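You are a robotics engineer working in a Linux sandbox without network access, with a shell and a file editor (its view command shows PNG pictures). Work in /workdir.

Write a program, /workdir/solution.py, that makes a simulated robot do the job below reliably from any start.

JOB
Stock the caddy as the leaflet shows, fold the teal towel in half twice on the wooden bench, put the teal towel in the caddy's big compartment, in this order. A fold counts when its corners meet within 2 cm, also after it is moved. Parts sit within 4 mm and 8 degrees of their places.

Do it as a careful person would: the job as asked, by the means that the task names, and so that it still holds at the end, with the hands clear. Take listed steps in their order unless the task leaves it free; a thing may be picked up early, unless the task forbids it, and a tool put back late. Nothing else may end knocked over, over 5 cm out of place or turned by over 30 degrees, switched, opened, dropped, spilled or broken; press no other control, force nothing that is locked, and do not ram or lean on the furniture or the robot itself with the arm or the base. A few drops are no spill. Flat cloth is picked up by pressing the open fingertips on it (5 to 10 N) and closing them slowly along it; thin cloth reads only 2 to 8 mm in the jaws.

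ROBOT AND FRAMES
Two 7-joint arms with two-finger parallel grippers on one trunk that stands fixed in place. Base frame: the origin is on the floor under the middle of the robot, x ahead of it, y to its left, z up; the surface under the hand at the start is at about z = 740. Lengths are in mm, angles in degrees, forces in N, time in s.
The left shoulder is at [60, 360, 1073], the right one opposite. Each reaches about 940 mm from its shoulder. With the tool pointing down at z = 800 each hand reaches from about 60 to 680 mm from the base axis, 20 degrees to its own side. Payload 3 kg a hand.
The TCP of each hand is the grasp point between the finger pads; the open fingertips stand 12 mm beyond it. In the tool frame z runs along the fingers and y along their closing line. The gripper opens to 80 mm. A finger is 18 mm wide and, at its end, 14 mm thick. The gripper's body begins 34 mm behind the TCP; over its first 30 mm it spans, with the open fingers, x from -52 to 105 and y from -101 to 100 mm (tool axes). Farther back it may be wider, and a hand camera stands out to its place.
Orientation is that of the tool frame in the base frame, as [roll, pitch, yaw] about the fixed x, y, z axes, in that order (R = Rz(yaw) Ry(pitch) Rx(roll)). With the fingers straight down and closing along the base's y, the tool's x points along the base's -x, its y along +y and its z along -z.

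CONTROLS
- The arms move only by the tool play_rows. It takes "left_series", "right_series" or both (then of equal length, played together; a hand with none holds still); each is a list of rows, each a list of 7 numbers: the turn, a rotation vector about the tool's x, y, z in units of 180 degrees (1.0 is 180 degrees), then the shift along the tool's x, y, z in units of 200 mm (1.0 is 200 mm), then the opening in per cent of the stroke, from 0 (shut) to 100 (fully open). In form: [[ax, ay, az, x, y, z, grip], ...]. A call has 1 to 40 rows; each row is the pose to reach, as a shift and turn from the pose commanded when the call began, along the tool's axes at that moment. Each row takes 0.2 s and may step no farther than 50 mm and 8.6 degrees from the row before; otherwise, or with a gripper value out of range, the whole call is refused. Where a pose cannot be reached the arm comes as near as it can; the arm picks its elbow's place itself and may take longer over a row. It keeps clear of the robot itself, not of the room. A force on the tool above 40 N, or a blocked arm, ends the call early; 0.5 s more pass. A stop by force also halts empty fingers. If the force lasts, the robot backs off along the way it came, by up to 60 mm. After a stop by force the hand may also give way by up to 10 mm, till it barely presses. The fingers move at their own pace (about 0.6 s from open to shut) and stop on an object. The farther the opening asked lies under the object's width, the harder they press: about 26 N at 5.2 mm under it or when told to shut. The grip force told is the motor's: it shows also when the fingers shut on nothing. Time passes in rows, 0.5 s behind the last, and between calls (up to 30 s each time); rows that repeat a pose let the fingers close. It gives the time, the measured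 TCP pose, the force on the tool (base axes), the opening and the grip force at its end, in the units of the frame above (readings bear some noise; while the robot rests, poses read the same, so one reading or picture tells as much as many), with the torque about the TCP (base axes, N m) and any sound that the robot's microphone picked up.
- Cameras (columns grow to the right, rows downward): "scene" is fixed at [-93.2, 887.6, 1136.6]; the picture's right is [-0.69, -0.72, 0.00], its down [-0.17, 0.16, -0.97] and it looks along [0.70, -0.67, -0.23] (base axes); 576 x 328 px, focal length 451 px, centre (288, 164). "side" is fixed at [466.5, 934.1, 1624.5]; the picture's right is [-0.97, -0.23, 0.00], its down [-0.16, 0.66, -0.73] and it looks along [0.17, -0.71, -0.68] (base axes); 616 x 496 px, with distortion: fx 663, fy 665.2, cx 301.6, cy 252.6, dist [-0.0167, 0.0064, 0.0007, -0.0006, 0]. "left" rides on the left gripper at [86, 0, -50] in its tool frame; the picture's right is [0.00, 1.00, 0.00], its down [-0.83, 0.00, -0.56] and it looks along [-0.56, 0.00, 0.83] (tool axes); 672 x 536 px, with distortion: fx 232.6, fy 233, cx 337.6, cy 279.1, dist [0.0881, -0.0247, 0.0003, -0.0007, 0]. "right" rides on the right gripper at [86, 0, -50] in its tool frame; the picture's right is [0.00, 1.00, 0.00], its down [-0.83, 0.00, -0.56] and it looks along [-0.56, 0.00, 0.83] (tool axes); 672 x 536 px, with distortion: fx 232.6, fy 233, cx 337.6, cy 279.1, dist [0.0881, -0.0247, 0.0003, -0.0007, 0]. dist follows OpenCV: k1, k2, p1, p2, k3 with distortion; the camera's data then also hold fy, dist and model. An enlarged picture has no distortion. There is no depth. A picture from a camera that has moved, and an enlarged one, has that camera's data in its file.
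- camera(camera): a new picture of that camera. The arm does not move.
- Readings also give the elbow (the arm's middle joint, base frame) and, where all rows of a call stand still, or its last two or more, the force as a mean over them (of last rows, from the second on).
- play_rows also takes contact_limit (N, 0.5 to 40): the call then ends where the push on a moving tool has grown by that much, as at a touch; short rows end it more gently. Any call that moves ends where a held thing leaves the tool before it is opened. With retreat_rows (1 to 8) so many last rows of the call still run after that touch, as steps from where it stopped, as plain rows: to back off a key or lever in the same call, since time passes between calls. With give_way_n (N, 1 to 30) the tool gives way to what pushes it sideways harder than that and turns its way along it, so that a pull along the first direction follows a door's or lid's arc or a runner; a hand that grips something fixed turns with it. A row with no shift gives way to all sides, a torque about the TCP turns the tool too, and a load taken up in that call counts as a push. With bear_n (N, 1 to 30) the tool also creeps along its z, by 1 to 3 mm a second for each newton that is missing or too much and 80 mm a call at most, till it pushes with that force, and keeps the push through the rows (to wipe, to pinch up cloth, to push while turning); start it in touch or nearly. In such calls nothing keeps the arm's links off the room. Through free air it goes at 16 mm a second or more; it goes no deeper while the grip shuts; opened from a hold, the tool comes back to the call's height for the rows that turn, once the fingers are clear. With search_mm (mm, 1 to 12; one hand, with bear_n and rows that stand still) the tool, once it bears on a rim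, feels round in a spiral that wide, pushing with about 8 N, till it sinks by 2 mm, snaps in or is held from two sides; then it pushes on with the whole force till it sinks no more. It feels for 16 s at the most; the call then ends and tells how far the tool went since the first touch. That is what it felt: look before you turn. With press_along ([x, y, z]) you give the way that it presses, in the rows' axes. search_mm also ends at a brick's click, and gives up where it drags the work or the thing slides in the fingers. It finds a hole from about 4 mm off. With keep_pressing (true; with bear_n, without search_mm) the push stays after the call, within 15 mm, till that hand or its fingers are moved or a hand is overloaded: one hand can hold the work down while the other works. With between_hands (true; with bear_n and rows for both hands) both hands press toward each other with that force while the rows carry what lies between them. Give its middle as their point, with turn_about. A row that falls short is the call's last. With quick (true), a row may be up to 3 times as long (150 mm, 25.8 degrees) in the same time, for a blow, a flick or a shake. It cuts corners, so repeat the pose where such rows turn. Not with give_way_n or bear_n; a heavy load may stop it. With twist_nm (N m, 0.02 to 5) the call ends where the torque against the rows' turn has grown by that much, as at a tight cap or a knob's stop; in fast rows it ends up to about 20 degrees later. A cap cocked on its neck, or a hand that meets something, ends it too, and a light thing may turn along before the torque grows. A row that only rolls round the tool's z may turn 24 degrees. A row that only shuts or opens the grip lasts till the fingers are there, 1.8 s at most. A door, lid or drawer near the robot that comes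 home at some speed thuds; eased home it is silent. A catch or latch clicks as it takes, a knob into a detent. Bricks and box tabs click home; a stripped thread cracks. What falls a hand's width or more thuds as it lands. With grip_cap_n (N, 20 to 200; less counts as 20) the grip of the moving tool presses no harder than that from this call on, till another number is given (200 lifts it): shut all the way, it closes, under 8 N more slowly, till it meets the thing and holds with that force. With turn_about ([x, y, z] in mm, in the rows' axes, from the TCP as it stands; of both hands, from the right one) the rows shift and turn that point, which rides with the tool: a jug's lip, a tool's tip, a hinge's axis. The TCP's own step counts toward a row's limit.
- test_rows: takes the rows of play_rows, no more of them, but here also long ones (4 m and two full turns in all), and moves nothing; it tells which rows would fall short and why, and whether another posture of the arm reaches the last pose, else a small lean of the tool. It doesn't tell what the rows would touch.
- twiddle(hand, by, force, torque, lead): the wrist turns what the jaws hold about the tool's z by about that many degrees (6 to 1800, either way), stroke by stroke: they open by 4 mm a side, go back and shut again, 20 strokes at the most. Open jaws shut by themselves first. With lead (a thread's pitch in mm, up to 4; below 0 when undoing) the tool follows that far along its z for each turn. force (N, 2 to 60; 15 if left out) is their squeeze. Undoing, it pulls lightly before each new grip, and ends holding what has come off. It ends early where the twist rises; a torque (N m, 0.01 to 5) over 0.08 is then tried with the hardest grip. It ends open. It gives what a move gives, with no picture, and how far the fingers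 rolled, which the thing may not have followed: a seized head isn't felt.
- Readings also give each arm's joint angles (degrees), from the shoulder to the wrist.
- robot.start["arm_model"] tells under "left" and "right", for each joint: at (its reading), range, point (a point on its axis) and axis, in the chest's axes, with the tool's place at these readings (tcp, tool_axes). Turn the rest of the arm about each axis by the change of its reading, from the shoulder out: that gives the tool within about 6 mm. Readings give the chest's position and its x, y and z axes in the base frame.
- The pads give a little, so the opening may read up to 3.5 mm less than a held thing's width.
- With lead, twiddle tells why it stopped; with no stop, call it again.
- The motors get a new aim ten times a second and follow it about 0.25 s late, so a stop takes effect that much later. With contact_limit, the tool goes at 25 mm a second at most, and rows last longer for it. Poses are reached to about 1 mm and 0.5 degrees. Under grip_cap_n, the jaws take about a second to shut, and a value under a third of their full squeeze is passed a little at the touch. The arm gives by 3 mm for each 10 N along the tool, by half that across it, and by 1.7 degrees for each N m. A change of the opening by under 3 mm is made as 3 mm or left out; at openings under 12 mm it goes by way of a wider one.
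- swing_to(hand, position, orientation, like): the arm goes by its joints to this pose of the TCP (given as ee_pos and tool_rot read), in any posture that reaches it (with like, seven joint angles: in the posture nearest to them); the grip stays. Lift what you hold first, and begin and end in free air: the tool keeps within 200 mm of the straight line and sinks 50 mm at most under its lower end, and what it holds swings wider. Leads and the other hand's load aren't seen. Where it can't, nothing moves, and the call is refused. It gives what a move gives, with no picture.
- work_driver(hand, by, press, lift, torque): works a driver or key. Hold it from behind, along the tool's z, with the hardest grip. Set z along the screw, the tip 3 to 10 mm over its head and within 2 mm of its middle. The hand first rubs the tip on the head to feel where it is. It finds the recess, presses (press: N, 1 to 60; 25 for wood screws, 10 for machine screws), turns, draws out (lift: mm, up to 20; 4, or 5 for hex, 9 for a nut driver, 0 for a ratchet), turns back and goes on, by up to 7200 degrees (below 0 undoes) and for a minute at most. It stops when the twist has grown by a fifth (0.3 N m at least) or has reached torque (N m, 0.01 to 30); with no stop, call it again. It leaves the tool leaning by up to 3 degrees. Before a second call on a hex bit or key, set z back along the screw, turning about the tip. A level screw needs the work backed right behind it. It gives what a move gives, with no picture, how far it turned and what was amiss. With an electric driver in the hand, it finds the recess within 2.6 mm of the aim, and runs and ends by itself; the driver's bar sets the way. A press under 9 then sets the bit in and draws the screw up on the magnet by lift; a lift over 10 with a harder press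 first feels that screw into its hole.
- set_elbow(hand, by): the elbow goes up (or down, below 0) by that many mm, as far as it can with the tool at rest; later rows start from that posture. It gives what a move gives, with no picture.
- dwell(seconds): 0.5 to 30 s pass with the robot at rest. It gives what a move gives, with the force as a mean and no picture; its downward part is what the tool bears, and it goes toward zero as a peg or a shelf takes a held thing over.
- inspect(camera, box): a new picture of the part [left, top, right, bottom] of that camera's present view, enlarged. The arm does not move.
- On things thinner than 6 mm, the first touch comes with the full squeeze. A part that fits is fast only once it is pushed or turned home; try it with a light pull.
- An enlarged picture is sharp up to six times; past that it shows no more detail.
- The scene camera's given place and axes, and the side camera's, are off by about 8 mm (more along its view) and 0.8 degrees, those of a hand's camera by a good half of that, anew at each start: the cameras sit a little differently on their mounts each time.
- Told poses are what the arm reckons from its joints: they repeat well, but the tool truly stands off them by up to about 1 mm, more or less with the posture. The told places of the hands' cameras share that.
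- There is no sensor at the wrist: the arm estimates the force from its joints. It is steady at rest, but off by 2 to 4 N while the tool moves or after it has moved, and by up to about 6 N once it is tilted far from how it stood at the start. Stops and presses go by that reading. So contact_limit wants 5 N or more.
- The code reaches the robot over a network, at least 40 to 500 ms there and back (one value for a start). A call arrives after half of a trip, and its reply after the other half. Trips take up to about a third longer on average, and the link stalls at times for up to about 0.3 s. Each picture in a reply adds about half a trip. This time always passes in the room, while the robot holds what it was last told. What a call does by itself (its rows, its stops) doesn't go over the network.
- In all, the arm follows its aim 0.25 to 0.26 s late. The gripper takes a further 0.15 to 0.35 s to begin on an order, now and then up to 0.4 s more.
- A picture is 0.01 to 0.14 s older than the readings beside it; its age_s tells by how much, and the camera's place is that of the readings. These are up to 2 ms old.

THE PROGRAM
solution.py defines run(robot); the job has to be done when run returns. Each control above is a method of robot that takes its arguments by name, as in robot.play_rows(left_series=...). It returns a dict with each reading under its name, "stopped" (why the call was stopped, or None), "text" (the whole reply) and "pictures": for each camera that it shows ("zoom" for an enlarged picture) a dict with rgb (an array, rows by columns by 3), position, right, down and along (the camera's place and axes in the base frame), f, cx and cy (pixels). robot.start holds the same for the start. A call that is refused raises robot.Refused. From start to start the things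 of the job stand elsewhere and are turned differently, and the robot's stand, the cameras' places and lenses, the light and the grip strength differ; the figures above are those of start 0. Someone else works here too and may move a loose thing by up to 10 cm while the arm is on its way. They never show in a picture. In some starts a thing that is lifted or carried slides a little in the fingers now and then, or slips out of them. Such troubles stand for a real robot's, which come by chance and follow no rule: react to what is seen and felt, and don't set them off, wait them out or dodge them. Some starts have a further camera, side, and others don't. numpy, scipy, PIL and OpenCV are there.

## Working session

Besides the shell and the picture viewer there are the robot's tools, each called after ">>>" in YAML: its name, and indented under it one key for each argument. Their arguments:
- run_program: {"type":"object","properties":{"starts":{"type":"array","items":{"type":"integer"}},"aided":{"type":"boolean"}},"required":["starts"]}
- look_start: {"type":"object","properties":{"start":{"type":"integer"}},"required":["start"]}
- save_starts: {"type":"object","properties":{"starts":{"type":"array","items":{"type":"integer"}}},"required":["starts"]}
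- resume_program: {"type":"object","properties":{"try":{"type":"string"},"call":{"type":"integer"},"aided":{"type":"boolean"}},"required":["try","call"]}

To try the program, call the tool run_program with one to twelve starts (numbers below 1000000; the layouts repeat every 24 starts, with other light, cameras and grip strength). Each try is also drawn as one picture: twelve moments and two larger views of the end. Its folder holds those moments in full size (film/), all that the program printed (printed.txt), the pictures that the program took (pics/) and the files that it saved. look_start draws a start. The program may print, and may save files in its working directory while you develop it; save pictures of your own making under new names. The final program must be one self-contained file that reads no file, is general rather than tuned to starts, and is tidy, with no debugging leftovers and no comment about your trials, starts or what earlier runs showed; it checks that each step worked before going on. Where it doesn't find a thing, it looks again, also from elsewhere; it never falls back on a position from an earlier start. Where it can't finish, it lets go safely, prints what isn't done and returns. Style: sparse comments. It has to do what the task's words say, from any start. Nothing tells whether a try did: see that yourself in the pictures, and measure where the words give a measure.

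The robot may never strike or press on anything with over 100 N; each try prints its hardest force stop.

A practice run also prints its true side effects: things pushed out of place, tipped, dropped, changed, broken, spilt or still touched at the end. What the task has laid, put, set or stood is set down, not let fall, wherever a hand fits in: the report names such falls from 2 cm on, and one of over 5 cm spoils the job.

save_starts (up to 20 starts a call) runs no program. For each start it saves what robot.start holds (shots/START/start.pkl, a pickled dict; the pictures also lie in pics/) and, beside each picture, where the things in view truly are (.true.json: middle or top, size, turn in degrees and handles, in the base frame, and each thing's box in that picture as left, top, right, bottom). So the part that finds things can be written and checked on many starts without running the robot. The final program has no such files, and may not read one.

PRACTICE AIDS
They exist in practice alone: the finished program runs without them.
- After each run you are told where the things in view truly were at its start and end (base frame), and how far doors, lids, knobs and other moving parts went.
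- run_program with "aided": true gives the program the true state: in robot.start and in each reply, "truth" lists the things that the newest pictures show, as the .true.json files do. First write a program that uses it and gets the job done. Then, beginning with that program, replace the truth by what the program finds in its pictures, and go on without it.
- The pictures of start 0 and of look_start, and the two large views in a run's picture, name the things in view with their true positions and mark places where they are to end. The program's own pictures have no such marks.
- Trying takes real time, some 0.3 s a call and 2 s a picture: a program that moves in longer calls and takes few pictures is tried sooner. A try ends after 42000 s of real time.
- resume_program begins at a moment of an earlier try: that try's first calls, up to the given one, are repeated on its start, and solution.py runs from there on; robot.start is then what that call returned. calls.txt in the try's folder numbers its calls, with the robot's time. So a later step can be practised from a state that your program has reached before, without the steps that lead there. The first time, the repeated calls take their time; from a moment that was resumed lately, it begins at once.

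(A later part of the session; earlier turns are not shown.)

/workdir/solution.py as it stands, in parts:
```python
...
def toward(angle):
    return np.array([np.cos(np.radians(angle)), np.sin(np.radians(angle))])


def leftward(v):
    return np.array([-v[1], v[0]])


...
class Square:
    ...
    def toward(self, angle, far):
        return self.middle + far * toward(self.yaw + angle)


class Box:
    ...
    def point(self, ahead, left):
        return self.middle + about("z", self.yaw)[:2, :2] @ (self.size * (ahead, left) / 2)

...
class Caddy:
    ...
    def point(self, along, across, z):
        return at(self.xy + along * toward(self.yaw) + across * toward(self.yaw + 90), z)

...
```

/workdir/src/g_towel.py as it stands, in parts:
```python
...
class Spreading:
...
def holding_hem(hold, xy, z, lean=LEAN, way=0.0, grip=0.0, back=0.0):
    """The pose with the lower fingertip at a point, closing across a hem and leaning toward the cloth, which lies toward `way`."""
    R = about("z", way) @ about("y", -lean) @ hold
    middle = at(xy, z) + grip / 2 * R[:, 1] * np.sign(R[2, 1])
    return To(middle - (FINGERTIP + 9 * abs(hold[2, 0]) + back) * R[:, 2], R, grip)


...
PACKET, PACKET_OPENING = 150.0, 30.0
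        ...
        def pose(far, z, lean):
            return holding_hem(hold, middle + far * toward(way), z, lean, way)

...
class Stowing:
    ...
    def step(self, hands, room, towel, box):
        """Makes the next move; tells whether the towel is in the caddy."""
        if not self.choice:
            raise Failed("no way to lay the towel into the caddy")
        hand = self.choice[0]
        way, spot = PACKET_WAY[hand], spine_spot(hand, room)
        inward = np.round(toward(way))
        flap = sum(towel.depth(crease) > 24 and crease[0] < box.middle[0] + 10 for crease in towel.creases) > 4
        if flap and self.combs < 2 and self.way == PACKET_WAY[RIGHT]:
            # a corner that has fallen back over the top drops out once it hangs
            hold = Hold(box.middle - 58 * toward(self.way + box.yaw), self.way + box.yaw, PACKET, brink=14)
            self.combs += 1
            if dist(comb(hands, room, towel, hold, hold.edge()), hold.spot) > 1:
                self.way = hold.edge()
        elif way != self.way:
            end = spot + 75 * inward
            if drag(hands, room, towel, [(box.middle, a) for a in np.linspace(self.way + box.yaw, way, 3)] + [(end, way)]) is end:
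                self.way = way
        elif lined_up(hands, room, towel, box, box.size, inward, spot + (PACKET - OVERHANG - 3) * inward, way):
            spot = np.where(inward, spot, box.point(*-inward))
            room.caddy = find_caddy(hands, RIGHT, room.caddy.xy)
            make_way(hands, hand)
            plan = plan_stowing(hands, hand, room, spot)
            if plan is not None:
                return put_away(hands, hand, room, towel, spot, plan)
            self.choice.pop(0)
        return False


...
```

```bash
cd /workdir && cat q31.py; cat build.sh; cat meas.py; cat m070.txt
```

```text
def run(robot):
    global DEV_TOWEL
    DEV_TOWEL = False
    robot = Spy(robot); hands = Hands(robot); hands.grip[LEFT] = 0.0
    room = Room(np.array([520., -420.]), Caddy((747, 155), -123.3)); room.stocked = list(KINDS)
    hand, way, hold = LEFT, 0, tool(-90, 0)
    spot = (hands.p(hand) + FINGERTIP * hands.R(hand)[:, 2])[:2]
    A = about("z", room.caddy.yaw)
    def see(tag):
        robot.camera(camera=hand)
        C = np.array(robot.truth["teal towel"]["own_corners"])
        note(tag, (hands.p(hand) - at(room.caddy.xy, 0)) @ A, "|", (C - at(room.caddy.xy, 0)) @ A, max(dist(a, b) for a in C for b in C))
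    laying = layings(hand, 0, room)[0][1]
    if SHIFT:
        P = lambda *steps: [holding_hem(hold, spot - off * toward(way), z, LEAN, way, grip) for off, z, grip in steps]
        hands.go(hand, *P((2, 742, 20), (5, 738, 40), (12, 730, 60), (30, 730, 70), (55, 745, OPEN)), step=10)
        spot = spot + SHIFT * toward(way + 90)
        hands.go(hand, *P((50, 740, OPEN))); hands.go(hand, *P(*SCOOP), step=14)
    lifting = [holding_hem(hold, spot + far * toward(way), z, lean, way) for far, z, lean in ((25, 790, 32), (60, 860, 20), (65, 910, 15))]
    carrying = way_on(hands, hand, lifting, laying)
    hands.go(hand, *lifting, step=20)
    hands.go(hand, *carrying[:-1], step=25, turn=5)
    w0 = room.caddy.yaw + 180; mid = room.caddy.compartment()
    def pose(far, z, lean, yaw=0, aside=0, tilt=0):
        return holding_hem(tool(-90, tilt), mid + far * toward(w0) + (aside + SHIFT) * toward(w0 + 90), z, lean, w0 + yaw)
    def go(*ps, step=10, tag=None):
        hands.go(hand, *ps, step=step, turn=5)
        if tag: see(tag)
    hands.travel(RIGHT, To((600, -60, 900), tool(60, 45)), 1000)
    def peek(): robot.inspect(camera=RIGHT, box=[220, 200, 460, 392])
    go(pose(150, 915, 15), step=25); go(pose(150, 877, 15), step=20, tag="hangs"); peek()
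    go(pose(95, 870, 13), tag="wall"); peek()
    go(pose(20, 826, 10), tag="in"); peek()
    go(pose(-46, 768, 8)); hands.set_grip(hand, PACKET_OPENING)
    hands.go(hand, pose(-64, 780, 8), To(pose(-64, 820, 8).p), step=8) if 0 else None
    p = pose(-64, 780, 8).p; hands.go(hand, To(p), To(p + 40 * UP), step=8); hands.rise(hand, 950); see("end")
#!/bin/bash
# build.sh [probe.py] : src + dev + probe -> solution.py ; build.sh final : src only
if [ "$1" = final ]; then cat src/*.py > solution.py; else cat src/*.py dev.py $1 > solution.py; fi
python3 -m py_compile solution.py
import numpy as np, sys
S=dict(green=(45,107,821),red=(-45,107,821),yellow=(0,107,821),orange=(108,107,805),blue=(-108,107,805),purple=(108,20,768),pink=(108,-76,768))
# line: start | caddy x y yaw | 7 x (x y z) | 4 corners
for l in open(sys.argv[1]):
    v=np.array(l.replace('|',' ').split(),float); s=int(v[0]); c=v[1:3]; P=v[4:25].reshape(7,3); C=v[25:].reshape(4,3)
    L=np.array(list(S.values()),float)
    def off(a):
        a=np.radians(a); R=np.array([[np.cos(a),-np.sin(a)],[np.sin(a),np.cos(a)]])
        return np.linalg.norm(np.c_[P[:,:2]-c-L[:,:2]@R.T,P[:,2]-L[:,2]],axis=1)
    o=off(v[3])
    print(s,'worst part %.1f mm'%o.max(),'largest corner gap %.1f mm'%max(np.linalg.norm(a-b) for a in C for b in C))
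1020|693 110 -178|652 1 821 743 5 821 697 4 821 589 -2 805 804 8 805 586 86 768 582 182 768|778 213 749 784 210 748 783 210 746 775 210 745
1021|700 123 -78|815 101 821 795 189 821 805 146 821 827 39 805 781 251 805 741 22 768 648 1 768|745 119 745 743 126 750 740 109 748 741 114 746
1022|718 16 -79|831 -8 821 814 80 821 823 36 821 843 -71 805 803 142 805 758 -87 768 664 -104 768|764 -4 751 765 -3 746 765 5 745 766 0 752
1023|738 -67 142|637 -124 821 707 -179 821 672 -151 821 587 -85 805 756 -218 805 642 -16 768 700 60 768|864 -40 745 866 -38 751 870 -46 749 865 -44 746
1024|730 -27 8|759 85 821 671 74 821 715 79 821 821 94 805 609 65 805 835 7 768 847 -87 768|753 13 749 749 14 746 743 20 745 744 14 749
1025|722 -43 -121|790 -137 821 837 -60 821 813 -99 821 758 -191 805 868 -6 805 682 -145 768 599 -96 768|680 85 745 681 88 750 684 91 748 685 86 746
1026|737 -57 124|624 -80 821 674 -154 821 648 -117 821 589 -27 805 709 -207 805 661 22 768 740 75 768|871 -78 749 870 -87 749 869 -85 747 865 -80 745
1027|697 68 -168|676 -47 821 764 -27 821 720 -37 821 614 -59 805 826 -14 805 596 25 768 575 119 768|764 189 749 765 184 746 759 188 745 766 185 750
1028|747 155 -123|811 58 821 861 133 821 837 96 821 777 6 805 895 187 805 704 55 768 623 108 768|731 253 745 701 273 748 708 280 747 709 277 745
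1029|710 1 -165|695 -114 821 781 -90 821 738 -102 821 633 -131 805 841 -73 805 612 -47 768 586 45 768|767 120 749 776 118 749 776 118 746 767 116 745
1030|702 162 -80|814 136 821 799 224 821 808 180 821 827 74 805 788 288 805 739 58 768 645 44 768|746 148 747 744 149 745 749 156 745 743 155 750
1031|761 -15 80|664 48 821 648 -40 821 657 3 821 675 111 805 638 -102 805 760 95 768 856 79 768|848 -119 745 848 -122 749 841 -129 749 837 -125 745
```

```bash
cd /workdir && sed -n 1,463p src/g_towel.py
```

```text
# ---------------------------------------------------------------- spreading the towel

OVERHANG = 20.0
FRONT, SIDEWAYS = 180.0, -90.0


def survey(hands, room):
    """The towel's outline, from above."""
    plan = Plan(room.corner - 80, room.corner + (560, 600))
    for offset, tilt in (((180, 180), -10), ((150, 330), 0), ((230, 100), 10)):
        hands.travel(RIGHT, To(at(room.corner + offset, 1026), tool(0, tilt), OPEN), 860)
        towel = towel_outline(hands.look(RIGHT), plan)
        if towel is not None:
            return towel
    raise Failed("the towel is not to be seen")


def lane(room):
    """The y of the spread towel's middle: clear of the bench's right edge and, as far as may be, of the caddy."""
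    walls = np.vstack(room.caddy.walls())
    limit = walls[walls[:, 0] < room.corner[0] + 200, 1].min(initial=np.inf)
    return float(np.clip(limit - SIDE / 2 - 38, room.corner[1] + 150, max(room.corner[1] + 180, -410)))


def on_cloth(view, pose, opening, towel):
    """Whether the towel still lies round both fingertips."""
    teal = tealness(view.rgb)
    tip, ahead, aside = pose.p + FINGERTIP * pose.R[:, 2], unit(pose.R[:, 0] * (1, 1, 0)), pose.R[:, 1]
    offsets = [(-12, -12), (-12, 0), (-12, 12), (-12, 24), (0, 18), (0, 28), (12, 18), (12, 28), (24, 18)]
    for side in (1, -1):
        spots = [at(tip + side * max(opening / 2 + across, 0) * aside + along * ahead, BENCH_Z + 3) for across, along in offsets]
        spots = [spot for spot in spots if towel.depth(spot) > 4]
        if len(spots) < 3 or (view.sample(teal, np.array([spots])) > 0.3).mean() < 0.7:
            return False
    return True


def drag(hands, room, towel, track, opening=76.0):
    """Presses both fingertips on the towel and slides them along a track of (xy, heading across the tips).

    Returns where the spot that was pressed lies now."""
    def poses(flip, tilt):
        turns = [tool(angle + flip, tilt) for _, angle in track]
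        return [To(at(xy, BENCH_Z + 2 + abs(tilt) / 7) - FINGERTIP * R[:, 2], R) for (xy, _), R in zip(track, turns)]

    def worth(flip, tilt):
        yaws = [yaw_and_tilt(RIGHT, w.p, w.R)[0] for w in poses(flip, tilt)]
        if np.abs(np.diff(yaws) - np.diff([angle for _, angle in track])).max() > 90:
            return -99
        return min(10, *[merit(RIGHT, w.p, w.R, opening, cloud) for w in poses(flip, tilt)]) - abs(tilt) / 8 - abs(yaws[0]) / 90

    cloud = room.cloud()
    ways = sorted([(worth(flip, tilt), flip, tilt) for flip in (0, 180) for tilt in (0, 12, -12, 24, -24)], reverse=True)
    for score, flip, tilt in ways[:4]:
        first, *rest = poses(flip, tilt)
        above = To(first.p + 90 * UP, first.R, opening)
        if score > -4 and hands.can(RIGHT, route(RIGHT, hands.now(RIGHT), above, CLEAR_Z) + [first] + rest):
            break
    else:
        note("NO DRAG", ways[:3])
        return track[0][0]
    hands.travel(RIGHT, above)
    hands.go(RIGHT, To(first.p + 6 * UP), step=22)
    press = dict(bear_n=9, press_along=[float(v) for v in -first.R[2]])
    hands.go(RIGHT, *[To()] * 7, **press)
    now = hands.now(RIGHT)
    pressed = on_cloth(hands.look(RIGHT), now, opening, towel)
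    note("drag", score, yaw_and_tilt(RIGHT, first.p, first.R), [np.r_[xy - room.corner, a] for xy, a in (track[0], track[-1])], "z", now.p[2], pressed)
    if pressed:
        step = np.clip(max(dist(w.p, first.p) for w in rest) / 4, 6, 18)
        hands.go(RIGHT, To(), To(), *[To(at(w.p, now.p[2]), w.R) for w in rest], step=step, turn=6, **press)
    hands.rise(RIGHT, 830)
    return track[-1 if pressed else 0][0]


@dataclass
class Hold:
    """Where to press the towel; the rest of it lies toward `trail` and reaches so far. It may come within `brink` of an edge."""
    spot: np.ndarray
    trail: float
    reach: float
    opening: float = 76.0
    brink: float = 29.0

    def firm(self, towel, room):
        tips = [self.spot + side * (self.opening / 2 + 5) * toward(self.trail + 90) for side in (1, -1)]
        return all(towel.depth(tip) > 9 and (tip > room.corner + 12).all() for tip in tips)

    def creases(self, towel, within):
        return int((np.linalg.norm(towel.creases - self.spot, axis=1) < within).sum())

    def edge(self):
        return min((SIDEWAYS, FRONT), key=lambda edge: abs(wrap(edge - self.trail)))


def comb(hands, room, towel, hold, edge):
    """Turns the towel, slides it till all but the pressed spot hangs over an edge of the bench, and draws it back."""
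    turn, radius = wrap(edge - hold.trail), np.clip(dist(hold.spot, towel.middle), 50, 105)
    way = int(edge == SIDEWAYS)
    line = np.array([min(room.corner[0] + 205, 750), lane(room)])

    def inside(far):
        return np.where(np.arange(2) == way, room.corner + far, line), hold.trail + turn

    start = hold.spot + radius * toward(hold.trail)
    end = inside(np.clip((start - room.corner)[way] - 60, 30, 105))[0]
    shares = np.linspace(0, 1, 2 + int(abs(turn) / 30))
    track = [(start + (end - start) * k - radius * toward(hold.trail + turn * k), hold.trail + turn * k) for k in shares]
    back = min(hold.reach + 14, 305 if way else 815 - room.corner[0])
    return drag(hands, room, towel, track + [inside(hold.brink)] * 3 + [inside(back)], hold.opening)


def holds_on(towel):
    """Holds at the outline's corners and along it, each with the doubt that it is at the cloth's own hem."""
    for corner in towel.corners():
        for inset, opening in ((58, 66), (56, 50), (52, 34), (46, 20)):
            doubt = max(1.5 - corner["score"], 0) * 8 + (66 - opening) / 3
            yield doubt, Hold(corner["tip"] + inset * corner["inward"], heading(corner["inward"]), 412 - inset, opening)
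    for index in range(0, len(towel.points), 10):
        middle, way, bend = fit_line(towel.run(index, -50, 50))
        yield min(bend * 3, 20) + min(fit_line(towel.run(index, -130, 130))[2], 20), Hold(
            middle + 42 * leftward(way), heading(leftward(way)), SIDE - 20)


def comb_flaws(hands, room, towel, square, last):
    """Combs the towel from its smoothest corner or edge, though not from where it was held last."""
    flaws = np.vstack([square.bare, towel.creases, towel.middle]).mean(0) - towel.middle

    def cost(doubt, hold):
        lee = unit(flaws) @ toward(hold.trail) * (towel.area > 0.45 * SPREAD ** 2)
        again = sum(dist(hold.spot, spot) < 50 for spot in last)
        turn = wrap(hold.edge() - hold.trail)
        return doubt + hold.creases(towel, 30 + hold.opening / 2.5) * 0.7 + turn ** 2 / 500 - 12 * lee + 45 * again

    holds = [(cost(doubt, hold), hold) for doubt, hold in holds_on(towel) if hold.firm(towel, room)]
    score, hold = min(holds, key=lambda h: h[0], default=(0, Hold(towel.middle, SIDEWAYS, 200, 40)))
    note("hold", score, hold.reach, hold.opening)
    return comb(hands, room, towel, hold, hold.edge())


def comb_square(hands, room, towel, square, last):
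    """Combs the towel from a far edge over the front of the bench, so that it ends square to it."""
    holds = [Hold(square.toward(side, SIDE / 2 - 45), square.yaw + side + 180, SIDE - 42) for side in (0, 90, -90)]
    holds = [hold for hold in holds if hold.firm(towel, room) and hold.creases(towel, 130) < 25]
    if not holds:
        return comb_flaws(hands, room, towel, square, last)
    hold = min(holds, key=lambda h: abs(wrap(FRONT - h.trail)) + 3 * h.creases(towel, 130)
               + 60 * sum(dist(h.spot, s) < 50 for s in last))
    return comb(hands, room, towel, hold, FRONT)


class Spreading:
    """Lays the towel flat, step by step, with its near hem a little over the bench's edge."""

    def __init__(self):
        self.last, self.clean = [], False

    def step(self, hands, room, towel):
        """Makes the next move; once none is needed, returns the near hem's corners, by hand."""
        square = Square(towel, room.corner)
        corners = {hand: square.toward(angle, SPREAD / 2 ** 0.5) for hand, angle in ((LEFT, 135), (RIGHT, -135))}
        over = room.corner[0] - np.array([corners[LEFT][0], corners[RIGHT][0]])
        self.clean |= all(towel.depth(c + 16 * unit(square.middle - c)) > 0 for c in corners.values()) and over.max() < 15
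        note("towel", square.middle - room.corner, square.yaw, "area", towel.area / SPREAD ** 2 * 100, "filled", square.filled * 100, "creases", len(towel.creases), over, self.clean)
        if square.filled < 0.86 or towel.area < 0.6 * SPREAD ** 2:
            self.last, self.clean = [comb_flaws(hands, room, towel, square, self.last)], False
        elif (not self.clean or square.filled < 0.95 or len(towel.creases) > 40 or abs(square.yaw) > 6
              or abs(square.middle[1] - lane(room)) > 30 or over.min() < -60):
            self.last, self.clean = [comb_square(hands, room, towel, square, self.last)], False
        elif np.abs(over - OVERHANG).max() > 6:
            spot, way = square.toward(180, 50), over.mean() - OVERHANG
            drag(hands, room, towel, [(spot, 0), (spot + (way + 2 * np.sign(way), 0), -square.yaw)])
        else:
            return corners
        return None


# ---------------------------------------------------------------- folding

HEM_HOLD = {LEFT: tool(90, -30), RIGHT: tool(-90, -20)}
HEM_POSTURE = {LEFT: [110, 57, -58, 105, 100, 20, 70], RIGHT: [-8, -6, -15, 152, 76, 30, -6]}
SIDES = ((LEFT, 1), (RIGHT, -1))
CORNER_INSET, LEAN, HEM_Z = 22.0, 42.0, 744.0
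# how far the lower fingertip stands off the bench's edge, its height, and the opening
SCOOP = ((32, 703, 80), (6, 703, 80), (6, 706, 80), (4.5, 715, 80), (3, 724, 72), (3, 731, 62), (3, 736, 52), (3, 739, 42),
         (3, 741, 32), (2, 742, 22), (1, 743, 12), *[(0, HEM_Z, 0)] * 4)


def holding_hem(hold, xy, z, lean=LEAN, way=0.0, grip=0.0, back=0.0):
    """The pose with the lower fingertip at a point, closing across a hem and leaning toward the cloth, which lies toward `way`."""
    R = about("z", way) @ about("y", -lean) @ hold
    middle = at(xy, z) + grip / 2 * R[:, 1] * np.sign(R[2, 1])
    return To(middle - (FINGERTIP + 9 * abs(hold[2, 0]) + back) * R[:, 2], R, grip)


def before_hem(hold, spot, way=0.0):
    return holding_hem(hold, spot - 60 * toward(way), 870, 35, way, OPEN, 20)


def lies_as_before(hands, hand, room, towel):
    view, now = hands.look(hand), hands.now(hand)
    for box in finger_boxes(OPEN):
        view.cover(now.p + (box[:3] + CUBE * (box[3:] + 3)) @ now.R.T)
    grid = Plan(towel.points.min(0) - 40, towel.points.max(0) + 40, 8).xy.reshape(-1, 2)
    depth, spots = np.array([towel.depth(p) for p in grid]), np.insert(grid, 2, BENCH_Z + 6, axis=1)
    visible = view.shows(spots) & (view.sample(view.clear, spots[None])[0] > 0)
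    telling = visible & (grid > room.corner + 10).all(1) & (abs(abs(depth) - 24) < 12)
    agrees = (view.sample(tealness(view.rgb), spots[None])[0] > 0.3) == (depth > 0)
    note("as before", hand, telling.sum(), agrees[telling].mean() * 100)
    return agrees[telling].sum() >= 0.7 * telling.sum()


def bite(hands, hand):
    """How far from the fingertips the cloth is seen to reach into the closed jaws."""
    view = hands.look(hand).seen_from(hands.now(hand))
    slit = np.array([[(0, y, z) for y in np.arange(-6, 6.1, 0.3)] for z in np.arange(FINGERTIP, -30, -0.5)])
    cloth = view.sample(tealness(view.rgb), slit).max(1) > 0.35
    note("bite", hand, 0.5 * np.argmin(np.r_[cloth, False]))
    return 0.5 * np.argmin(np.r_[cloth, False])


def scoop(hands, room, towel, holds, spots, way):
    """Brings a finger up under a hem that stands over the bench's edge and closes on both its faces; tells whether it holds."""
    def poses(*steps):
        return {h: [holding_hem(holds[h], spots[h] - off * toward(way), z, LEAN, way, grip) for off, z, grip in steps]
                for h in spots}

    if not all(lies_as_before(hands, hand, room, towel) for hand in spots):
        return False
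    stop = hands.move(poses((50, 740, OPEN))) or hands.move(poses(*SCOOP), step=14)
    note("held", [hands.width(h) for h in spots], *[hands.read[h + "_ft_force"] for h in spots])
    if stop or not holding_cloth(hands, *spots) or min(bite(hands, hand) for hand in spots) < 18:
        hands.move(poses((2, 742, 20), (5, 738, 40), (12, 730, 60), (30, 730, 70), (55, 745, OPEN)), step=10)
        hands.move({h: [before_hem(holds[h], spots[h], way)] for h in spots})
        return False
    return True


def holding_cloth(hands, *which):
    return all(0.8 < hands.width(hand) < 25 for hand in which)


def abreast(spots, z, lean=LEAN, grip=0.0):
    return {h: holding_hem(HEM_HOLD[h], spots[h], z, lean, 0, grip) for h in SHOULDER}


def together(hands, *ways, **options):
    return hands.move({h: [way[h] for way in ways] for h in SHOULDER}, **options)


def lower_hem(hands, room, middle):
    """Where the corners of the trailing hem lie on the bench, by hand; None if they are not seen."""
    plan = Plan((room.corner[0] - 50, middle - 220), (room.corner[0] + 125, middle + 220))
    corners = {}
    for hand, side in SIDES:
        view = hands.look(hand)
        part = towel_outline(view, plan)
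        guess = None if part is None else part.points[(part.points @ (-1, side)).argmax()]
        if guess is None or not view.shows(at(guess, BENCH_Z + 2), 12):
            return None
        corner = part.corner_near(guess, 15)
        corners[hand] = guess if corner is None else corner
    note("hem", [c - room.corner for c in corners.values()])
    lies_well = abs(dist(*corners.values()) - SIDE) < 14 and all(c[0] > room.corner[0] - 8 for c in corners.values())
    return corners if lies_well else None


def fold_once(hands, room, towel, corners):
    """Takes the near hem by both corners, trails the towel onto the bench and lays the hem back on the other."""
    edge = room.corner[0]
    spots = {h: np.array([edge + 1, corners[h][1] - side * (CORNER_INSET + 1.5)]) for h, side in SIDES}
    middle, half = (spots[LEFT][1] + spots[RIGHT][1]) / 2, SIDE / 2 - CORNER_INSET

    def both(x, z, lean, grip=0.0):
        way = abreast({h: (edge + x, middle + side * half) for h, side in SIDES}, z, lean, grip)
        return way if slack(LEFT, way[LEFT].p, way[LEFT].R) > 5 else both(x - 3, z, lean, grip)

    def trail(height):
        stop = together(hands, both(0, 1030, 22), both(-35, 1030, 22), both(-35, height, 22), step=30)
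        if stop or together(hands, both(50, height, 28), both(168, 880, 42), both(118, 838, 27), step=20):
            return None
        return lower_hem(hands, room, middle)

    def lay_back(hem):
        along = unit(hem[LEFT] - hem[RIGHT])
        inward = -leftward(along)
        # the upper layer is laid a little to the left: it gains as much on the inside of the second fold
        ends = {h: (hem[LEFT] + hem[RIGHT]) / 2 + (side * half + 2.5) * along + (spots[h][0] - corners[h][0] + 6) * inward
                for h, side in SIDES}
        note("ends", *[e - room.corner for e in ends.values()])

        def short_of(far, z, lean=LEAN, grip=0.0):
            return abreast({h: ends[h] + far * inward for h in ends}, z, lean, grip)

        together(hands, short_of(55, 815, 34), short_of(16, 780, 40), short_of(0, 757), step=15)
        together(hands, *[short_of(0, z, LEAN, grip) for z, grip in ((759, 14), (761, 24), (760, 34), (758, 34))])
        together(hands, short_of(-30, 760, LEAN, 34), short_of(-45, 790, LEAN, 34), short_of(-70, 900, 30, 34), step=14)

    for hand in (RIGHT, LEFT):
        hands.swing(hand, both(-35, ALOFT_Z, 22, OPEN)[hand], HEM_POSTURE[hand])
    ready = not hands.move({h: [before_hem(HEM_HOLD[h], spots[h])] for h in spots})
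    if ready and scoop(hands, room, towel, HEM_HOLD, spots, 0):
        together(hands, both(0, 790, 36), both(0, 900, 28), step=30)
        for height in (1006, 1011, 1002):
            hem = trail(height) if holding_cloth(hands, LEFT, RIGHT) else None
            if hem is not None and holding_cloth(hands, LEFT, RIGHT):
                lay_back(hem)
                break
        else:
            together(hands, both(150, 900, 30), both(150, 765, 30), *[both(150, 765, 30, 30)] * 3, both(0, 900, 30, 30), step=20)
    hands.go(LEFT, To(hands.p(LEFT) + (-40, 60, 90)))
    hands.park(LEFT)


def lined_up(hands, room, towel, box, size, anchor, place, across=0):
    """Whether the folded towel lies square to the bench with the middle of one side at a place; if not, slides it there."""
    way = place - box.point(*anchor)
    note("box", box.middle - room.corner, box.yaw, box.size, box.filled * 100, "way", way)
    if abs(box.yaw) < 2.5 and abs(way @ anchor) < 4 and dist(way, 0) < 15:
        return True
    spot = box.point(*anchor) - about("z", box.yaw)[:2, :2] @ (size * anchor / 2)
    drag(hands, room, towel, [(spot, across + box.yaw), (np.array(place) - size * anchor / 2 + unit(way), across)])
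    return False


def fold_again(hands, room, towel, box, size):
    """Takes the strip's right end, which stands over the bench's edge, and carries it over to the left end."""
    hold, left_end = tool(-90), box.point(-0.06, 1)
    start = np.array([box.point(-0.06, -1)[0], room.corner[1] + 1])
    end = left_end - (start[1] - left_end[1] + size[1] + 15) * toward(box.yaw + 90)

    def arc_at(share, z, lean):
        return holding_hem(hold, start + (end - start) * share, z, lean, 90)

    hands.go(RIGHT, before_hem(hold, start, 90))
    if scoop(hands, room, towel, {RIGHT: hold}, {RIGHT: start}, 90):
        hands.go(RIGHT, arc_at(0.03, 775, 38), arc_at(0.2, 830, 25), arc_at(0.5, 863, 0), arc_at(0.72, 846, -15), step=20)
        hands.go(RIGHT, arc_at(0.92, 797, -18), arc_at(1, 757, -18), step=15)
        hands.set_grip(RIGHT, 56)
        hands.go(RIGHT, To(hands.p(RIGHT) + (0, 10, 50)), step=15)
    hands.rise(RIGHT, 950)


# ---------------------------------------------------------------- putting the towel away

PACKET_TILTS = (0, 15, -18, -35)
PACKET_WAY = {LEFT: 0, RIGHT: 90}
PACKET, PACKET_OPENING = 150.0, 30.0


def layings(hand, tilt, room):
    """Paths that trail the hanging towel over a wall, which sweeps its layers one way, into the big compartment.

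    They come with their merits, the best first; the last pose is for the open hand."""
    middle, cloud, found = room.caddy.compartment(), room.cloud(), []
    for (side, outside), askew, flipped in product(((0, 214), (180, 150)), (0, 12, -12), (0, 1)):
        way, hold = room.caddy.yaw + side + askew, tool(180 * flipped - 90, tilt)

        def pose(far, z, lean):
            return holding_hem(hold, middle + far * toward(way), z, lean, way)

        def worth(*poses):
            return min(10, *[merit(hand, w.p, w.R, PACKET_OPENING, cloud) for w in poses])

        first = max((15, 30, 0, 45), key=lambda lean: worth(pose(outside, 879, lean)) - abs(lean - 20) / 20)
        if worth(pose(outside, 879, first)) < 1:
            continue
        paths = []
        for last, high in product((20, 8, 32), (0, 15, 30, 45)):
            end = -46 + high / 3
            stops = ((outside, 915), (outside, 879), (95, 872), (20, 826 + high / 2), (end, 768 + high), (end - 18, 780 + high))
            path = [pose(far, z, first + (last - first) * share) for (far, z), share in zip(stops, (0, 0, 0.3, 0.7, 1, 1))]
            score = worth(*path[-2:])
            if score > 1:
                paths.append((min(score, worth(*path[:-2])) - high / 8 - abs(last - 22) / 12, path))
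        score, path = max(paths, key=lambda p: p[0], default=(-99, None))
        if score > -6:
            found.append((score - abs(askew) / 6 - 20 * flipped - 2 * (path[0].p[0] < room.corner[0] + 20), path))
    return sorted(found, key=lambda f: -f[0])


def carryings(hand, start, end):
    """Routes over the stocked caddy; in some the hand stands upright while it turns."""
    for height in (1085, 1050):
        yield route(hand, start, end, height)
        a, b = (To(at(start.p + (end.p - start.p) * share, height), tool(yaw_and_tilt(hand, w.p, w.R)[0]))
                for share, w in ((0.3, start), (0.6, end)))
        yield route(hand, start, a, height) + route(hand, a, b, height) + route(hand, b, end, height)


def way_on(hands, hand, before, laying):
    """A route from the end of one path to the start of another, such that the arm can go all three; or None."""
    return next((way for way in carryings(hand, before[-1], laying[0]) if hands.can(hand, before + way + laying)), None)


def spine_spot(hand, room):
    """Where the folded towel's spine is to stand over the bench's edge for this hand."""
    return np.array([room.corner[0] + 1, lane(room) + 70]) if hand == LEFT else room.corner + (115, 1)


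def ways_into_caddy(hand, room):
    """A hand's ways to lay the towel into the caddy, as (merit, tilt, path), the best first."""
    found = []
    for tilt in PACKET_TILTS:
        taking = holding_hem(tool(-90, tilt), spine_spot(hand, room), HEM_Z, LEAN, PACKET_WAY[hand])
        ease = posture(hand, taking.p, taking.R)[0]
        if ease > 3:
            found += [(score + min(ease, 8) / 4 - abs(tilt) / 20, tilt, path) for score, path in layings(hand, tilt, room)[:4]]
    note("ways", hand, sorted([f[0] for f in found])[::-1][:5])
    return sorted(found, key=lambda f: -f[0])


def plan_stowing(hands, hand, room, spot):
    """The hand's tilt and the paths that lift, carry and lay the towel, or None."""
    way = PACKET_WAY[hand]
    for score, tilt, laying in ways_into_caddy(hand, room):
        hold = tool(-90, tilt)
        taking = route(hand, hands.now(hand), before_hem(hold, spot, way), ALOFT_Z)
        taking += [holding_hem(hold, spot - off * toward(way), z, LEAN, way, grip) for off, z, grip in (*SCOOP[:2], SCOOP[-1])]
        lifting = [holding_hem(hold, spot + far * toward(way), z, lean, way)
                   for far, z, lean in ((25, 790, 32), (60, 860, 20), (65, 910, 15))]
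        carrying = way_on(hands, hand, taking + lifting, laying)
        if carrying is not None:
            note("stow", hand, tilt, score, laying[-2].p, wrap(heading(laying[0].p - laying[-1].p) - room.caddy.yaw), laying[0].R[2, 1], laying[-1].R[2, 1])
            return tilt, lifting, carrying, laying
    return None


def caddy_in_sight(hands, hand, room):
    view = hands.look(hand)
    caddy, clarity = room.caddy.fitted(view)
    if clarity < 1.5:
        caddy, clarity = (spot_caddy(view) or caddy).fitted(view)
    note("over caddy", caddy.xy - room.caddy.xy, clarity * 10, hands.width(hand))
    return caddy if clarity > 1.5 else room.caddy


def put_away(hands, hand, room, towel, spot, plan):
    """Takes the folded towel by its spine and lays it into the big compartment; tells whether it got there."""
    tilt, lifting, carrying, laying = plan
    hold, way = tool(-90, tilt), PACKET_WAY[hand]
    hands.travel(hand, before_hem(hold, spot, way), ALOFT_Z)
    if not scoop(hands, room, towel, {hand: hold}, {hand: spot}, way):
        return False
    stop = hands.go(hand, *lifting, step=20) or not holding_cloth(hands, hand) or hands.go(hand, *carrying[:-1], step=25, turn=5)
    if not stop:
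        planned, room.caddy = room.caddy, caddy_in_sight(hands, hand, room)
        if dist(planned.xy, room.caddy.xy) > 8 or abs(wrap(planned.yaw - room.caddy.yaw)) > 4:
            ways = ((way_on(hands, hand, [hands.now(hand)], path), path) for _, path in layings(hand, tilt, room))
            laying = next((way + path for way, path in ways if way), None)
            if laying is None:
                raise Failed("the caddy has been moved out of reach")
        stop = hands.go(hand, *laying[:-4], step=20, turn=5) or hands.go(hand, *laying[-4:-1], step=10)
    laid = not stop and holding_cloth(hands, hand)
    hands.set_grip(hand, PACKET_OPENING)
    if laid:
        hands.go(hand, To(laying[-1].p), To(laying[-1].p + 40 * UP), step=8)
    hands.rise(hand, ALOFT_Z)
    return laid
```

```bash
cd /workdir && cat src/a_core.py src/h_run.py; cat strip.py
```

```text
"""Stock the caddy as its leaflet shows, fold the teal towel twice and put it into the caddy."""
from copy import copy
from dataclasses import dataclass, field, replace
from itertools import product, zip_longest

import cv2
import numpy as np
from scipy import ndimage
from scipy.optimize import least_squares
from scipy.spatial.transform import Rotation

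LEFT, RIGHT = "left", "right"
SHOULDER = {LEFT: np.array([60.0, 360.0, 1073.0]), RIGHT: np.array([60.0, -360.0, 1073.0])}
BENCH_Z = 740.0
CLEAR_Z, ALOFT_Z = 960.0, 1030.0
OPEN = 80.0
UP = np.array([0.0, 0.0, 1.0])
CAMERA_AT = np.array([86.0, 0.0, -50.0])
CAMERA_LOOKS = np.array([-0.56, 0.0, 0.83])


class Failed(Exception):
    pass


def note(*words):
    pass


# ---------------------------------------------------------------- geometry

def unit(v):
    v = np.asarray(v, float)
    return v / max(np.linalg.norm(v), 1e-9)


def dist(a, b):
    return float(np.linalg.norm(np.asarray(a, float) - b))


def at(xy, z):
    return np.array([xy[0], xy[1], z], float)


def heading(v):
    return float(np.degrees(np.arctan2(v[1], v[0])))


def toward(angle):
    return np.array([np.cos(np.radians(angle)), np.sin(np.radians(angle))])


def leftward(v):
    return np.array([-v[1], v[0]])


def wrap(angle):
    return (angle + 180.0) % 360.0 - 180.0


def about(axis, angle):
    return Rotation.from_euler(axis, angle, degrees=True).as_matrix()


def turn_between(a, b):
    return float(np.degrees(Rotation.from_matrix(a.T @ b).magnitude()))


def tool(yaw, tilt=0.0):
    """Fingers down, camera on the side away from `yaw`; a tilt swings the fingers toward `yaw`."""
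    return about("z", yaw) @ about("y", -tilt) @ np.diag([-1.0, 1.0, -1.0])


# ---------------------------------------------------------------- pictures

class View:
    """A picture with its camera. `mount` corrects the camera's place and turn, in its own axes."""

    def __init__(self, picture, mount=None):
        self.rgb = np.ascontiguousarray(picture["rgb"][:, :, :3])
        self.told_at = np.array(picture["position"], float)
        axes = np.array([picture["right"], picture["down"], picture["along"]], float).T
        self.told_axes = Rotation.from_matrix(axes).as_matrix()
        self.f = np.array([picture["f"], picture.get("fy", picture["f"])], float)
        self.c = np.array([picture["cx"], picture["cy"]], float) - 0.5
        self.lens = np.array(picture.get("dist", np.zeros(5)), float)
        self.clear, self.known_slopes = np.ones(self.rgb.shape[:2], np.uint8), {}
        self.remount(np.zeros(6) if mount is None else mount)

    def remount(self, mount):
        self.eye = self.told_at + self.told_axes @ mount[:3]
        self.axes = self.told_axes @ Rotation.from_rotvec(mount[3:], degrees=True).as_matrix()

    def balance(self, gains):
        """Takes out a colour cast; what is blown out stays so."""
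        rgb = self.rgb.astype(np.float32)
        self.rgb = np.clip(np.maximum(rgb * gains, 3 * rgb - 510) + 0.5, 0, 255).astype(np.uint8)
        return self

    def seen_from(self, pose):
        """The same picture, with the camera's place told in the tool's axes."""
        view = copy(self)
        view.eye, view.axes = (self.eye - pose.p) @ pose.R, pose.R.T @ self.axes
        return view

    def project(self, points):
        q = (np.asarray(points, float) - self.eye) @ self.axes
        depth = np.maximum(q[..., 2], 1e-3)
        x, y = q[..., 0] / depth, q[..., 1] / depth
        r2 = np.minimum(x * x + y * y, 4.0)
        k1, k2, p1, p2, k3 = self.lens
        gain = 1 + r2 * (k1 + r2 * (k2 + r2 * k3))
        u = x * gain + 2 * p1 * x * y + p2 * (r2 + 2 * x * x)
        v = y * gain + p1 * (r2 + 2 * y * y) + 2 * p2 * x * y
        return np.stack([u, v], -1) * self.f + self.c

    def shows(self, points, margin=3):
        uv = self.project(points)
        ahead = (np.asarray(points) - self.eye) @ self.axes[:, 2] > 10
        return ahead & ((uv > margin) & (uv < np.array(self.rgb.shape[1::-1]) - margin)).all(-1)

    def rays(self, pixels):
        pixels = np.asarray(pixels, float)
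        k = np.array([[self.f[0], 0, self.c[0]], [0, self.f[1], self.c[1]], [0, 0, 1]])
        xy = cv2.undistortPoints(pixels.reshape(-1, 1, 2), k, self.lens).reshape(-1, 2)
        d = np.column_stack([xy, np.ones(len(xy))]) @ self.axes.T
        return (d / np.linalg.norm(d, axis=1, keepdims=True)).reshape(pixels.shape[:-1] + (3,))

    def slopes(self, blur):
        blur = round(blur, 1)
        if blur not in self.known_slopes:
            soft = cv2.GaussianBlur(self.rgb.astype(np.float32), (0, 0), blur)
            self.known_slopes[blur] = [cv2.Sobel(soft, cv2.CV_32F, k, 1 - k, scale=0.125) * self.clear[..., None] for k in (1, 0)]
        return self.known_slopes[blur]

    def cover(self, points):
        """Leaves the edges within these points' outline out of account."""
        self.known_slopes = {}
        cv2.fillConvexPoly(self.clear, cv2.convexHull(np.clip(self.project(points), -5000, 5000).astype(np.int32)), 0)

    def sample(self, image, points):
        uv = self.project(points).astype(np.float32)
        return cv2.remap(image, uv[..., 0], uv[..., 1], cv2.INTER_LINEAR, borderValue=0)


class Plan:
    """A grid on the bench: rows run along x, columns along y."""

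    def __init__(self, low, high, pitch=1.0):
        self.low, self.pitch = np.array(low, float), pitch
        self.xy = np.stack(np.meshgrid(np.arange(low[0], high[0], pitch), np.arange(low[1], high[1], pitch),
                                       indexing="ij"), -1)

    def draw(self, view, image, z):
        return view.sample(image, np.dstack([self.xy, np.full(self.xy.shape[:2], z)]))

    def outline(self, mask):
        contours, _ = cv2.findContours(mask.astype(np.uint8), cv2.RETR_EXTERNAL, cv2.CHAIN_APPROX_NONE)
        if not contours:
            return None
        line = max(contours, key=cv2.contourArea)[:, 0, ::-1] * self.pitch + self.low
        return line if cv2.contourArea(line.astype(np.float32), True) > 0 else line[::-1]


def tealness(rgb):
    """Above 0.5 where the picture shows the towel."""
    r, g, b = cv2.split(cv2.GaussianBlur(rgb.astype(np.float32), (0, 0), 0.7))
    green = (g - r) / (g + r + 12)
    blue = (b - g) / (b + g + 12)
    return np.clip(np.minimum(green / 0.24, np.minimum((0.17 - blue) / 0.12, (blue + 0.26) / 0.16)), 0, 1)


# ---------------------------------------------------------------- the job

def stand_down(hands, room):
    """Sets down whatever a hand still holds, and lifts both hands clear."""
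    for hand in SHOULDER:
        if room is not None and hands.grip[hand] == 0 and hands.width(hand) > 0.8:
            over_bench = np.maximum(hands.p(hand)[:2], room.corner + 60)
            hands.go(hand, To(at(over_bench, hands.p(hand)[2])), step=20)
            hands.go(hand, To(at(over_bench, BENCH_Z + 20)), step=5, contact_limit=7)
            hands.set_grip(hand, min(hands.width(hand) + 16, OPEN))
        hands.rise(hand, 1000, step=25)


def run(robot):
    hands, room = Hands(robot), None
    steps = [("the caddy is not stocked", stock_caddy), ("the towel is not folded and put away", fold_and_stow),
             ("the towel does not lie well in the big compartment", check_towel)]
    try:
        room = get_bearings(hands)
        while steps:
            steps[0][1](hands, room)
            steps.pop(0)
        print("Done: the caddy is stocked, and the towel lies folded in its big compartment.")
    except Exception as reason:
        note(__import__("traceback").format_exc())
        print(f"Not done: {'; '.join(text for text, _ in steps[:2])} ({reason}).")
    try:
        stand_down(hands, room)
    except robot.Refused as reason:
        print(f"The hands could not be lifted clear ({reason}).")
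"""src/*.py -> solution.py without the development log calls"""
import glob,re,ast,sys
s=''.join(open(f).read() for f in sorted(glob.glob('src/*.py')))
def sub(a,b):
    global s
    assert s.count(a)==1,(a,s.count(a)); s=s.replace(a,b)
sub('def note(*words):\n    pass\n\n\n','')
sub('return note("STOCKED", colour)','return')
s=''.join(l for l in s.splitlines(True) if not re.match(r'\s*(note|dump)\(|\s*(if|for) .*: note\(',l))
sub('middle, turn, clarity = seek([Sight(view, edges)], pivot, moves, between_pads)','middle, turn, _ = seek([Sight(view, edges)], pivot, moves, between_pads)')
sub('seen, clarity = seated.settled(view, 1.0)','seen, _ = seated.settled(view, 1.0)')
sub('    score, hold = min(holds, key','    _, hold = min(holds, key')
sub('for score, tilt, laying in ways_into_caddy','for _, tilt, laying in ways_into_caddy')
sub('''    score, part = max(fits, key=lambda f: f[0], default=(0, None))
    return score, part''','''    return max(fits, key=lambda f: f[0], default=(0, None))''')
assert 'note(' not in s and 'dump(' not in s
t=ast.parse(s)
# names that are stored but never read
for fn in [n for n in ast.walk(t) if isinstance(n,ast.FunctionDef)]:
    st={n.id for n in ast.walk(fn) if isinstance(n,ast.Name) and isinstance(n.ctx,ast.Store)}|{a.arg for a in fn.args.args}
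    ld={n.id for n in ast.walk(fn) if isinstance(n,ast.Name) and isinstance(n.ctx,ast.Load)}
    if st-ld-{'_','self'}: print('unused in',fn.name,st-ld-{'_','self'})
ld={n.id for n in ast.walk(t) if isinstance(n,ast.Name) and isinstance(n.ctx,ast.Load)}|{n.attr for n in ast.walk(t) if isinstance(n,ast.Attribute) and isinstance(n.ctx,ast.Load)}
top={n.name for n in ast.walk(t) if isinstance(n,(ast.FunctionDef,ast.ClassDef))}|{n.id for b in t.body if isinstance(b,ast.Assign) for n in ast.walk(b) if isinstance(n,ast.Name) and isinstance(n.ctx,ast.Store)}|{n.attr for n in ast.walk(t) if isinstance(n,ast.Attribute) and isinstance(n.ctx,ast.Store)}|{a.name for b in t.body if isinstance(b,ast.ImportFrom) for a in b.names}
print('never read:',top-ld-{'__init__','run'})
open(sys.argv[1] if len(sys.argv)>1 else 'solution.py','w').write(s)
print(len(s.splitlines()),'lines, longest',max(map(len,s.splitlines())))
```

```bash
cd /workdir && cp -r src src_080_before && python3 - <<'E'
p='src/g_towel.py'; s=open(p).read()
def sub(a,b):
    global s
    assert s.count(a)==1,a; s=s.replace(a,b)
sub('''PACKET, PACKET_OPENING = 150.0, 30.0
''','''PACKET, PACKET_OPENING = 150.0, 30.0
# the spine is held off its middle, toward the loose corners, so that they hang without curling
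OFF_MIDDLE = 7.0
''')
sub('''            return holding_hem(hold, middle + far * toward(way), z, lean, way)
''','''            return holding_hem(hold, middle + far * toward(way) + OFF_MIDDLE * toward(way + 90 - 180 * flipped), z, lean, way)
''')
sub('''((outside, 915), (outside, 879), (95, 872),''','''((outside, 915), (outside, 877), (95, 870),''')
s=s.replace('pose(outside, 879,','pose(outside, 877,')
sub('''spot = np.where(inward, spot, box.point(*-inward))''','''spot = np.where(inward, spot, box.point(*-inward)) + OFF_MIDDLE * leftward(inward)''')
open(p,'w').write(s)
E
diff -r src_080_before src; python3 strip.py final_b.py && cp final_b.py solution.py && python3 -m py_compile solution.py
```

```text
diff -r src_080_before/g_towel.py src/g_towel.py
350a351,352
> # the spine is held off its middle, toward the loose corners, so that they hang without curling
> OFF_MIDDLE = 7.0
362c364
<             return holding_hem(hold, middle + far * toward(way), z, lean, way)
---
>             return holding_hem(hold, middle + far * toward(way) + OFF_MIDDLE * toward(way + 90 - 180 * flipped), z, lean, way)
367,368c369,370
<         first = max((15, 30, 0, 45), key=lambda lean: worth(pose(outside, 879, lean)) - abs(lean - 20) / 20)
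<         if worth(pose(outside, 879, first)) < 1:
---
>         first = max((15, 30, 0, 45), key=lambda lean: worth(pose(outside, 877, lean)) - abs(lean - 20) / 20)
>         if worth(pose(outside, 877, first)) < 1:
373c375
<             stops = ((outside, 915), (outside, 879), (95, 872), (20, 826 + high / 2), (end, 768 + high), (end - 18, 780 + high))
---
>             stops = ((outside, 915), (outside, 877), (95, 870), (20, 826 + high / 2), (end, 768 + high), (end - 18, 780 + high))
491c493
<             spot = np.where(inward, spot, box.point(*-inward))
---
>             spot = np.where(inward, spot, box.point(*-inward)) + OFF_MIDDLE * leftward(inward)
never read: set()
2078 lines, longest 132
```

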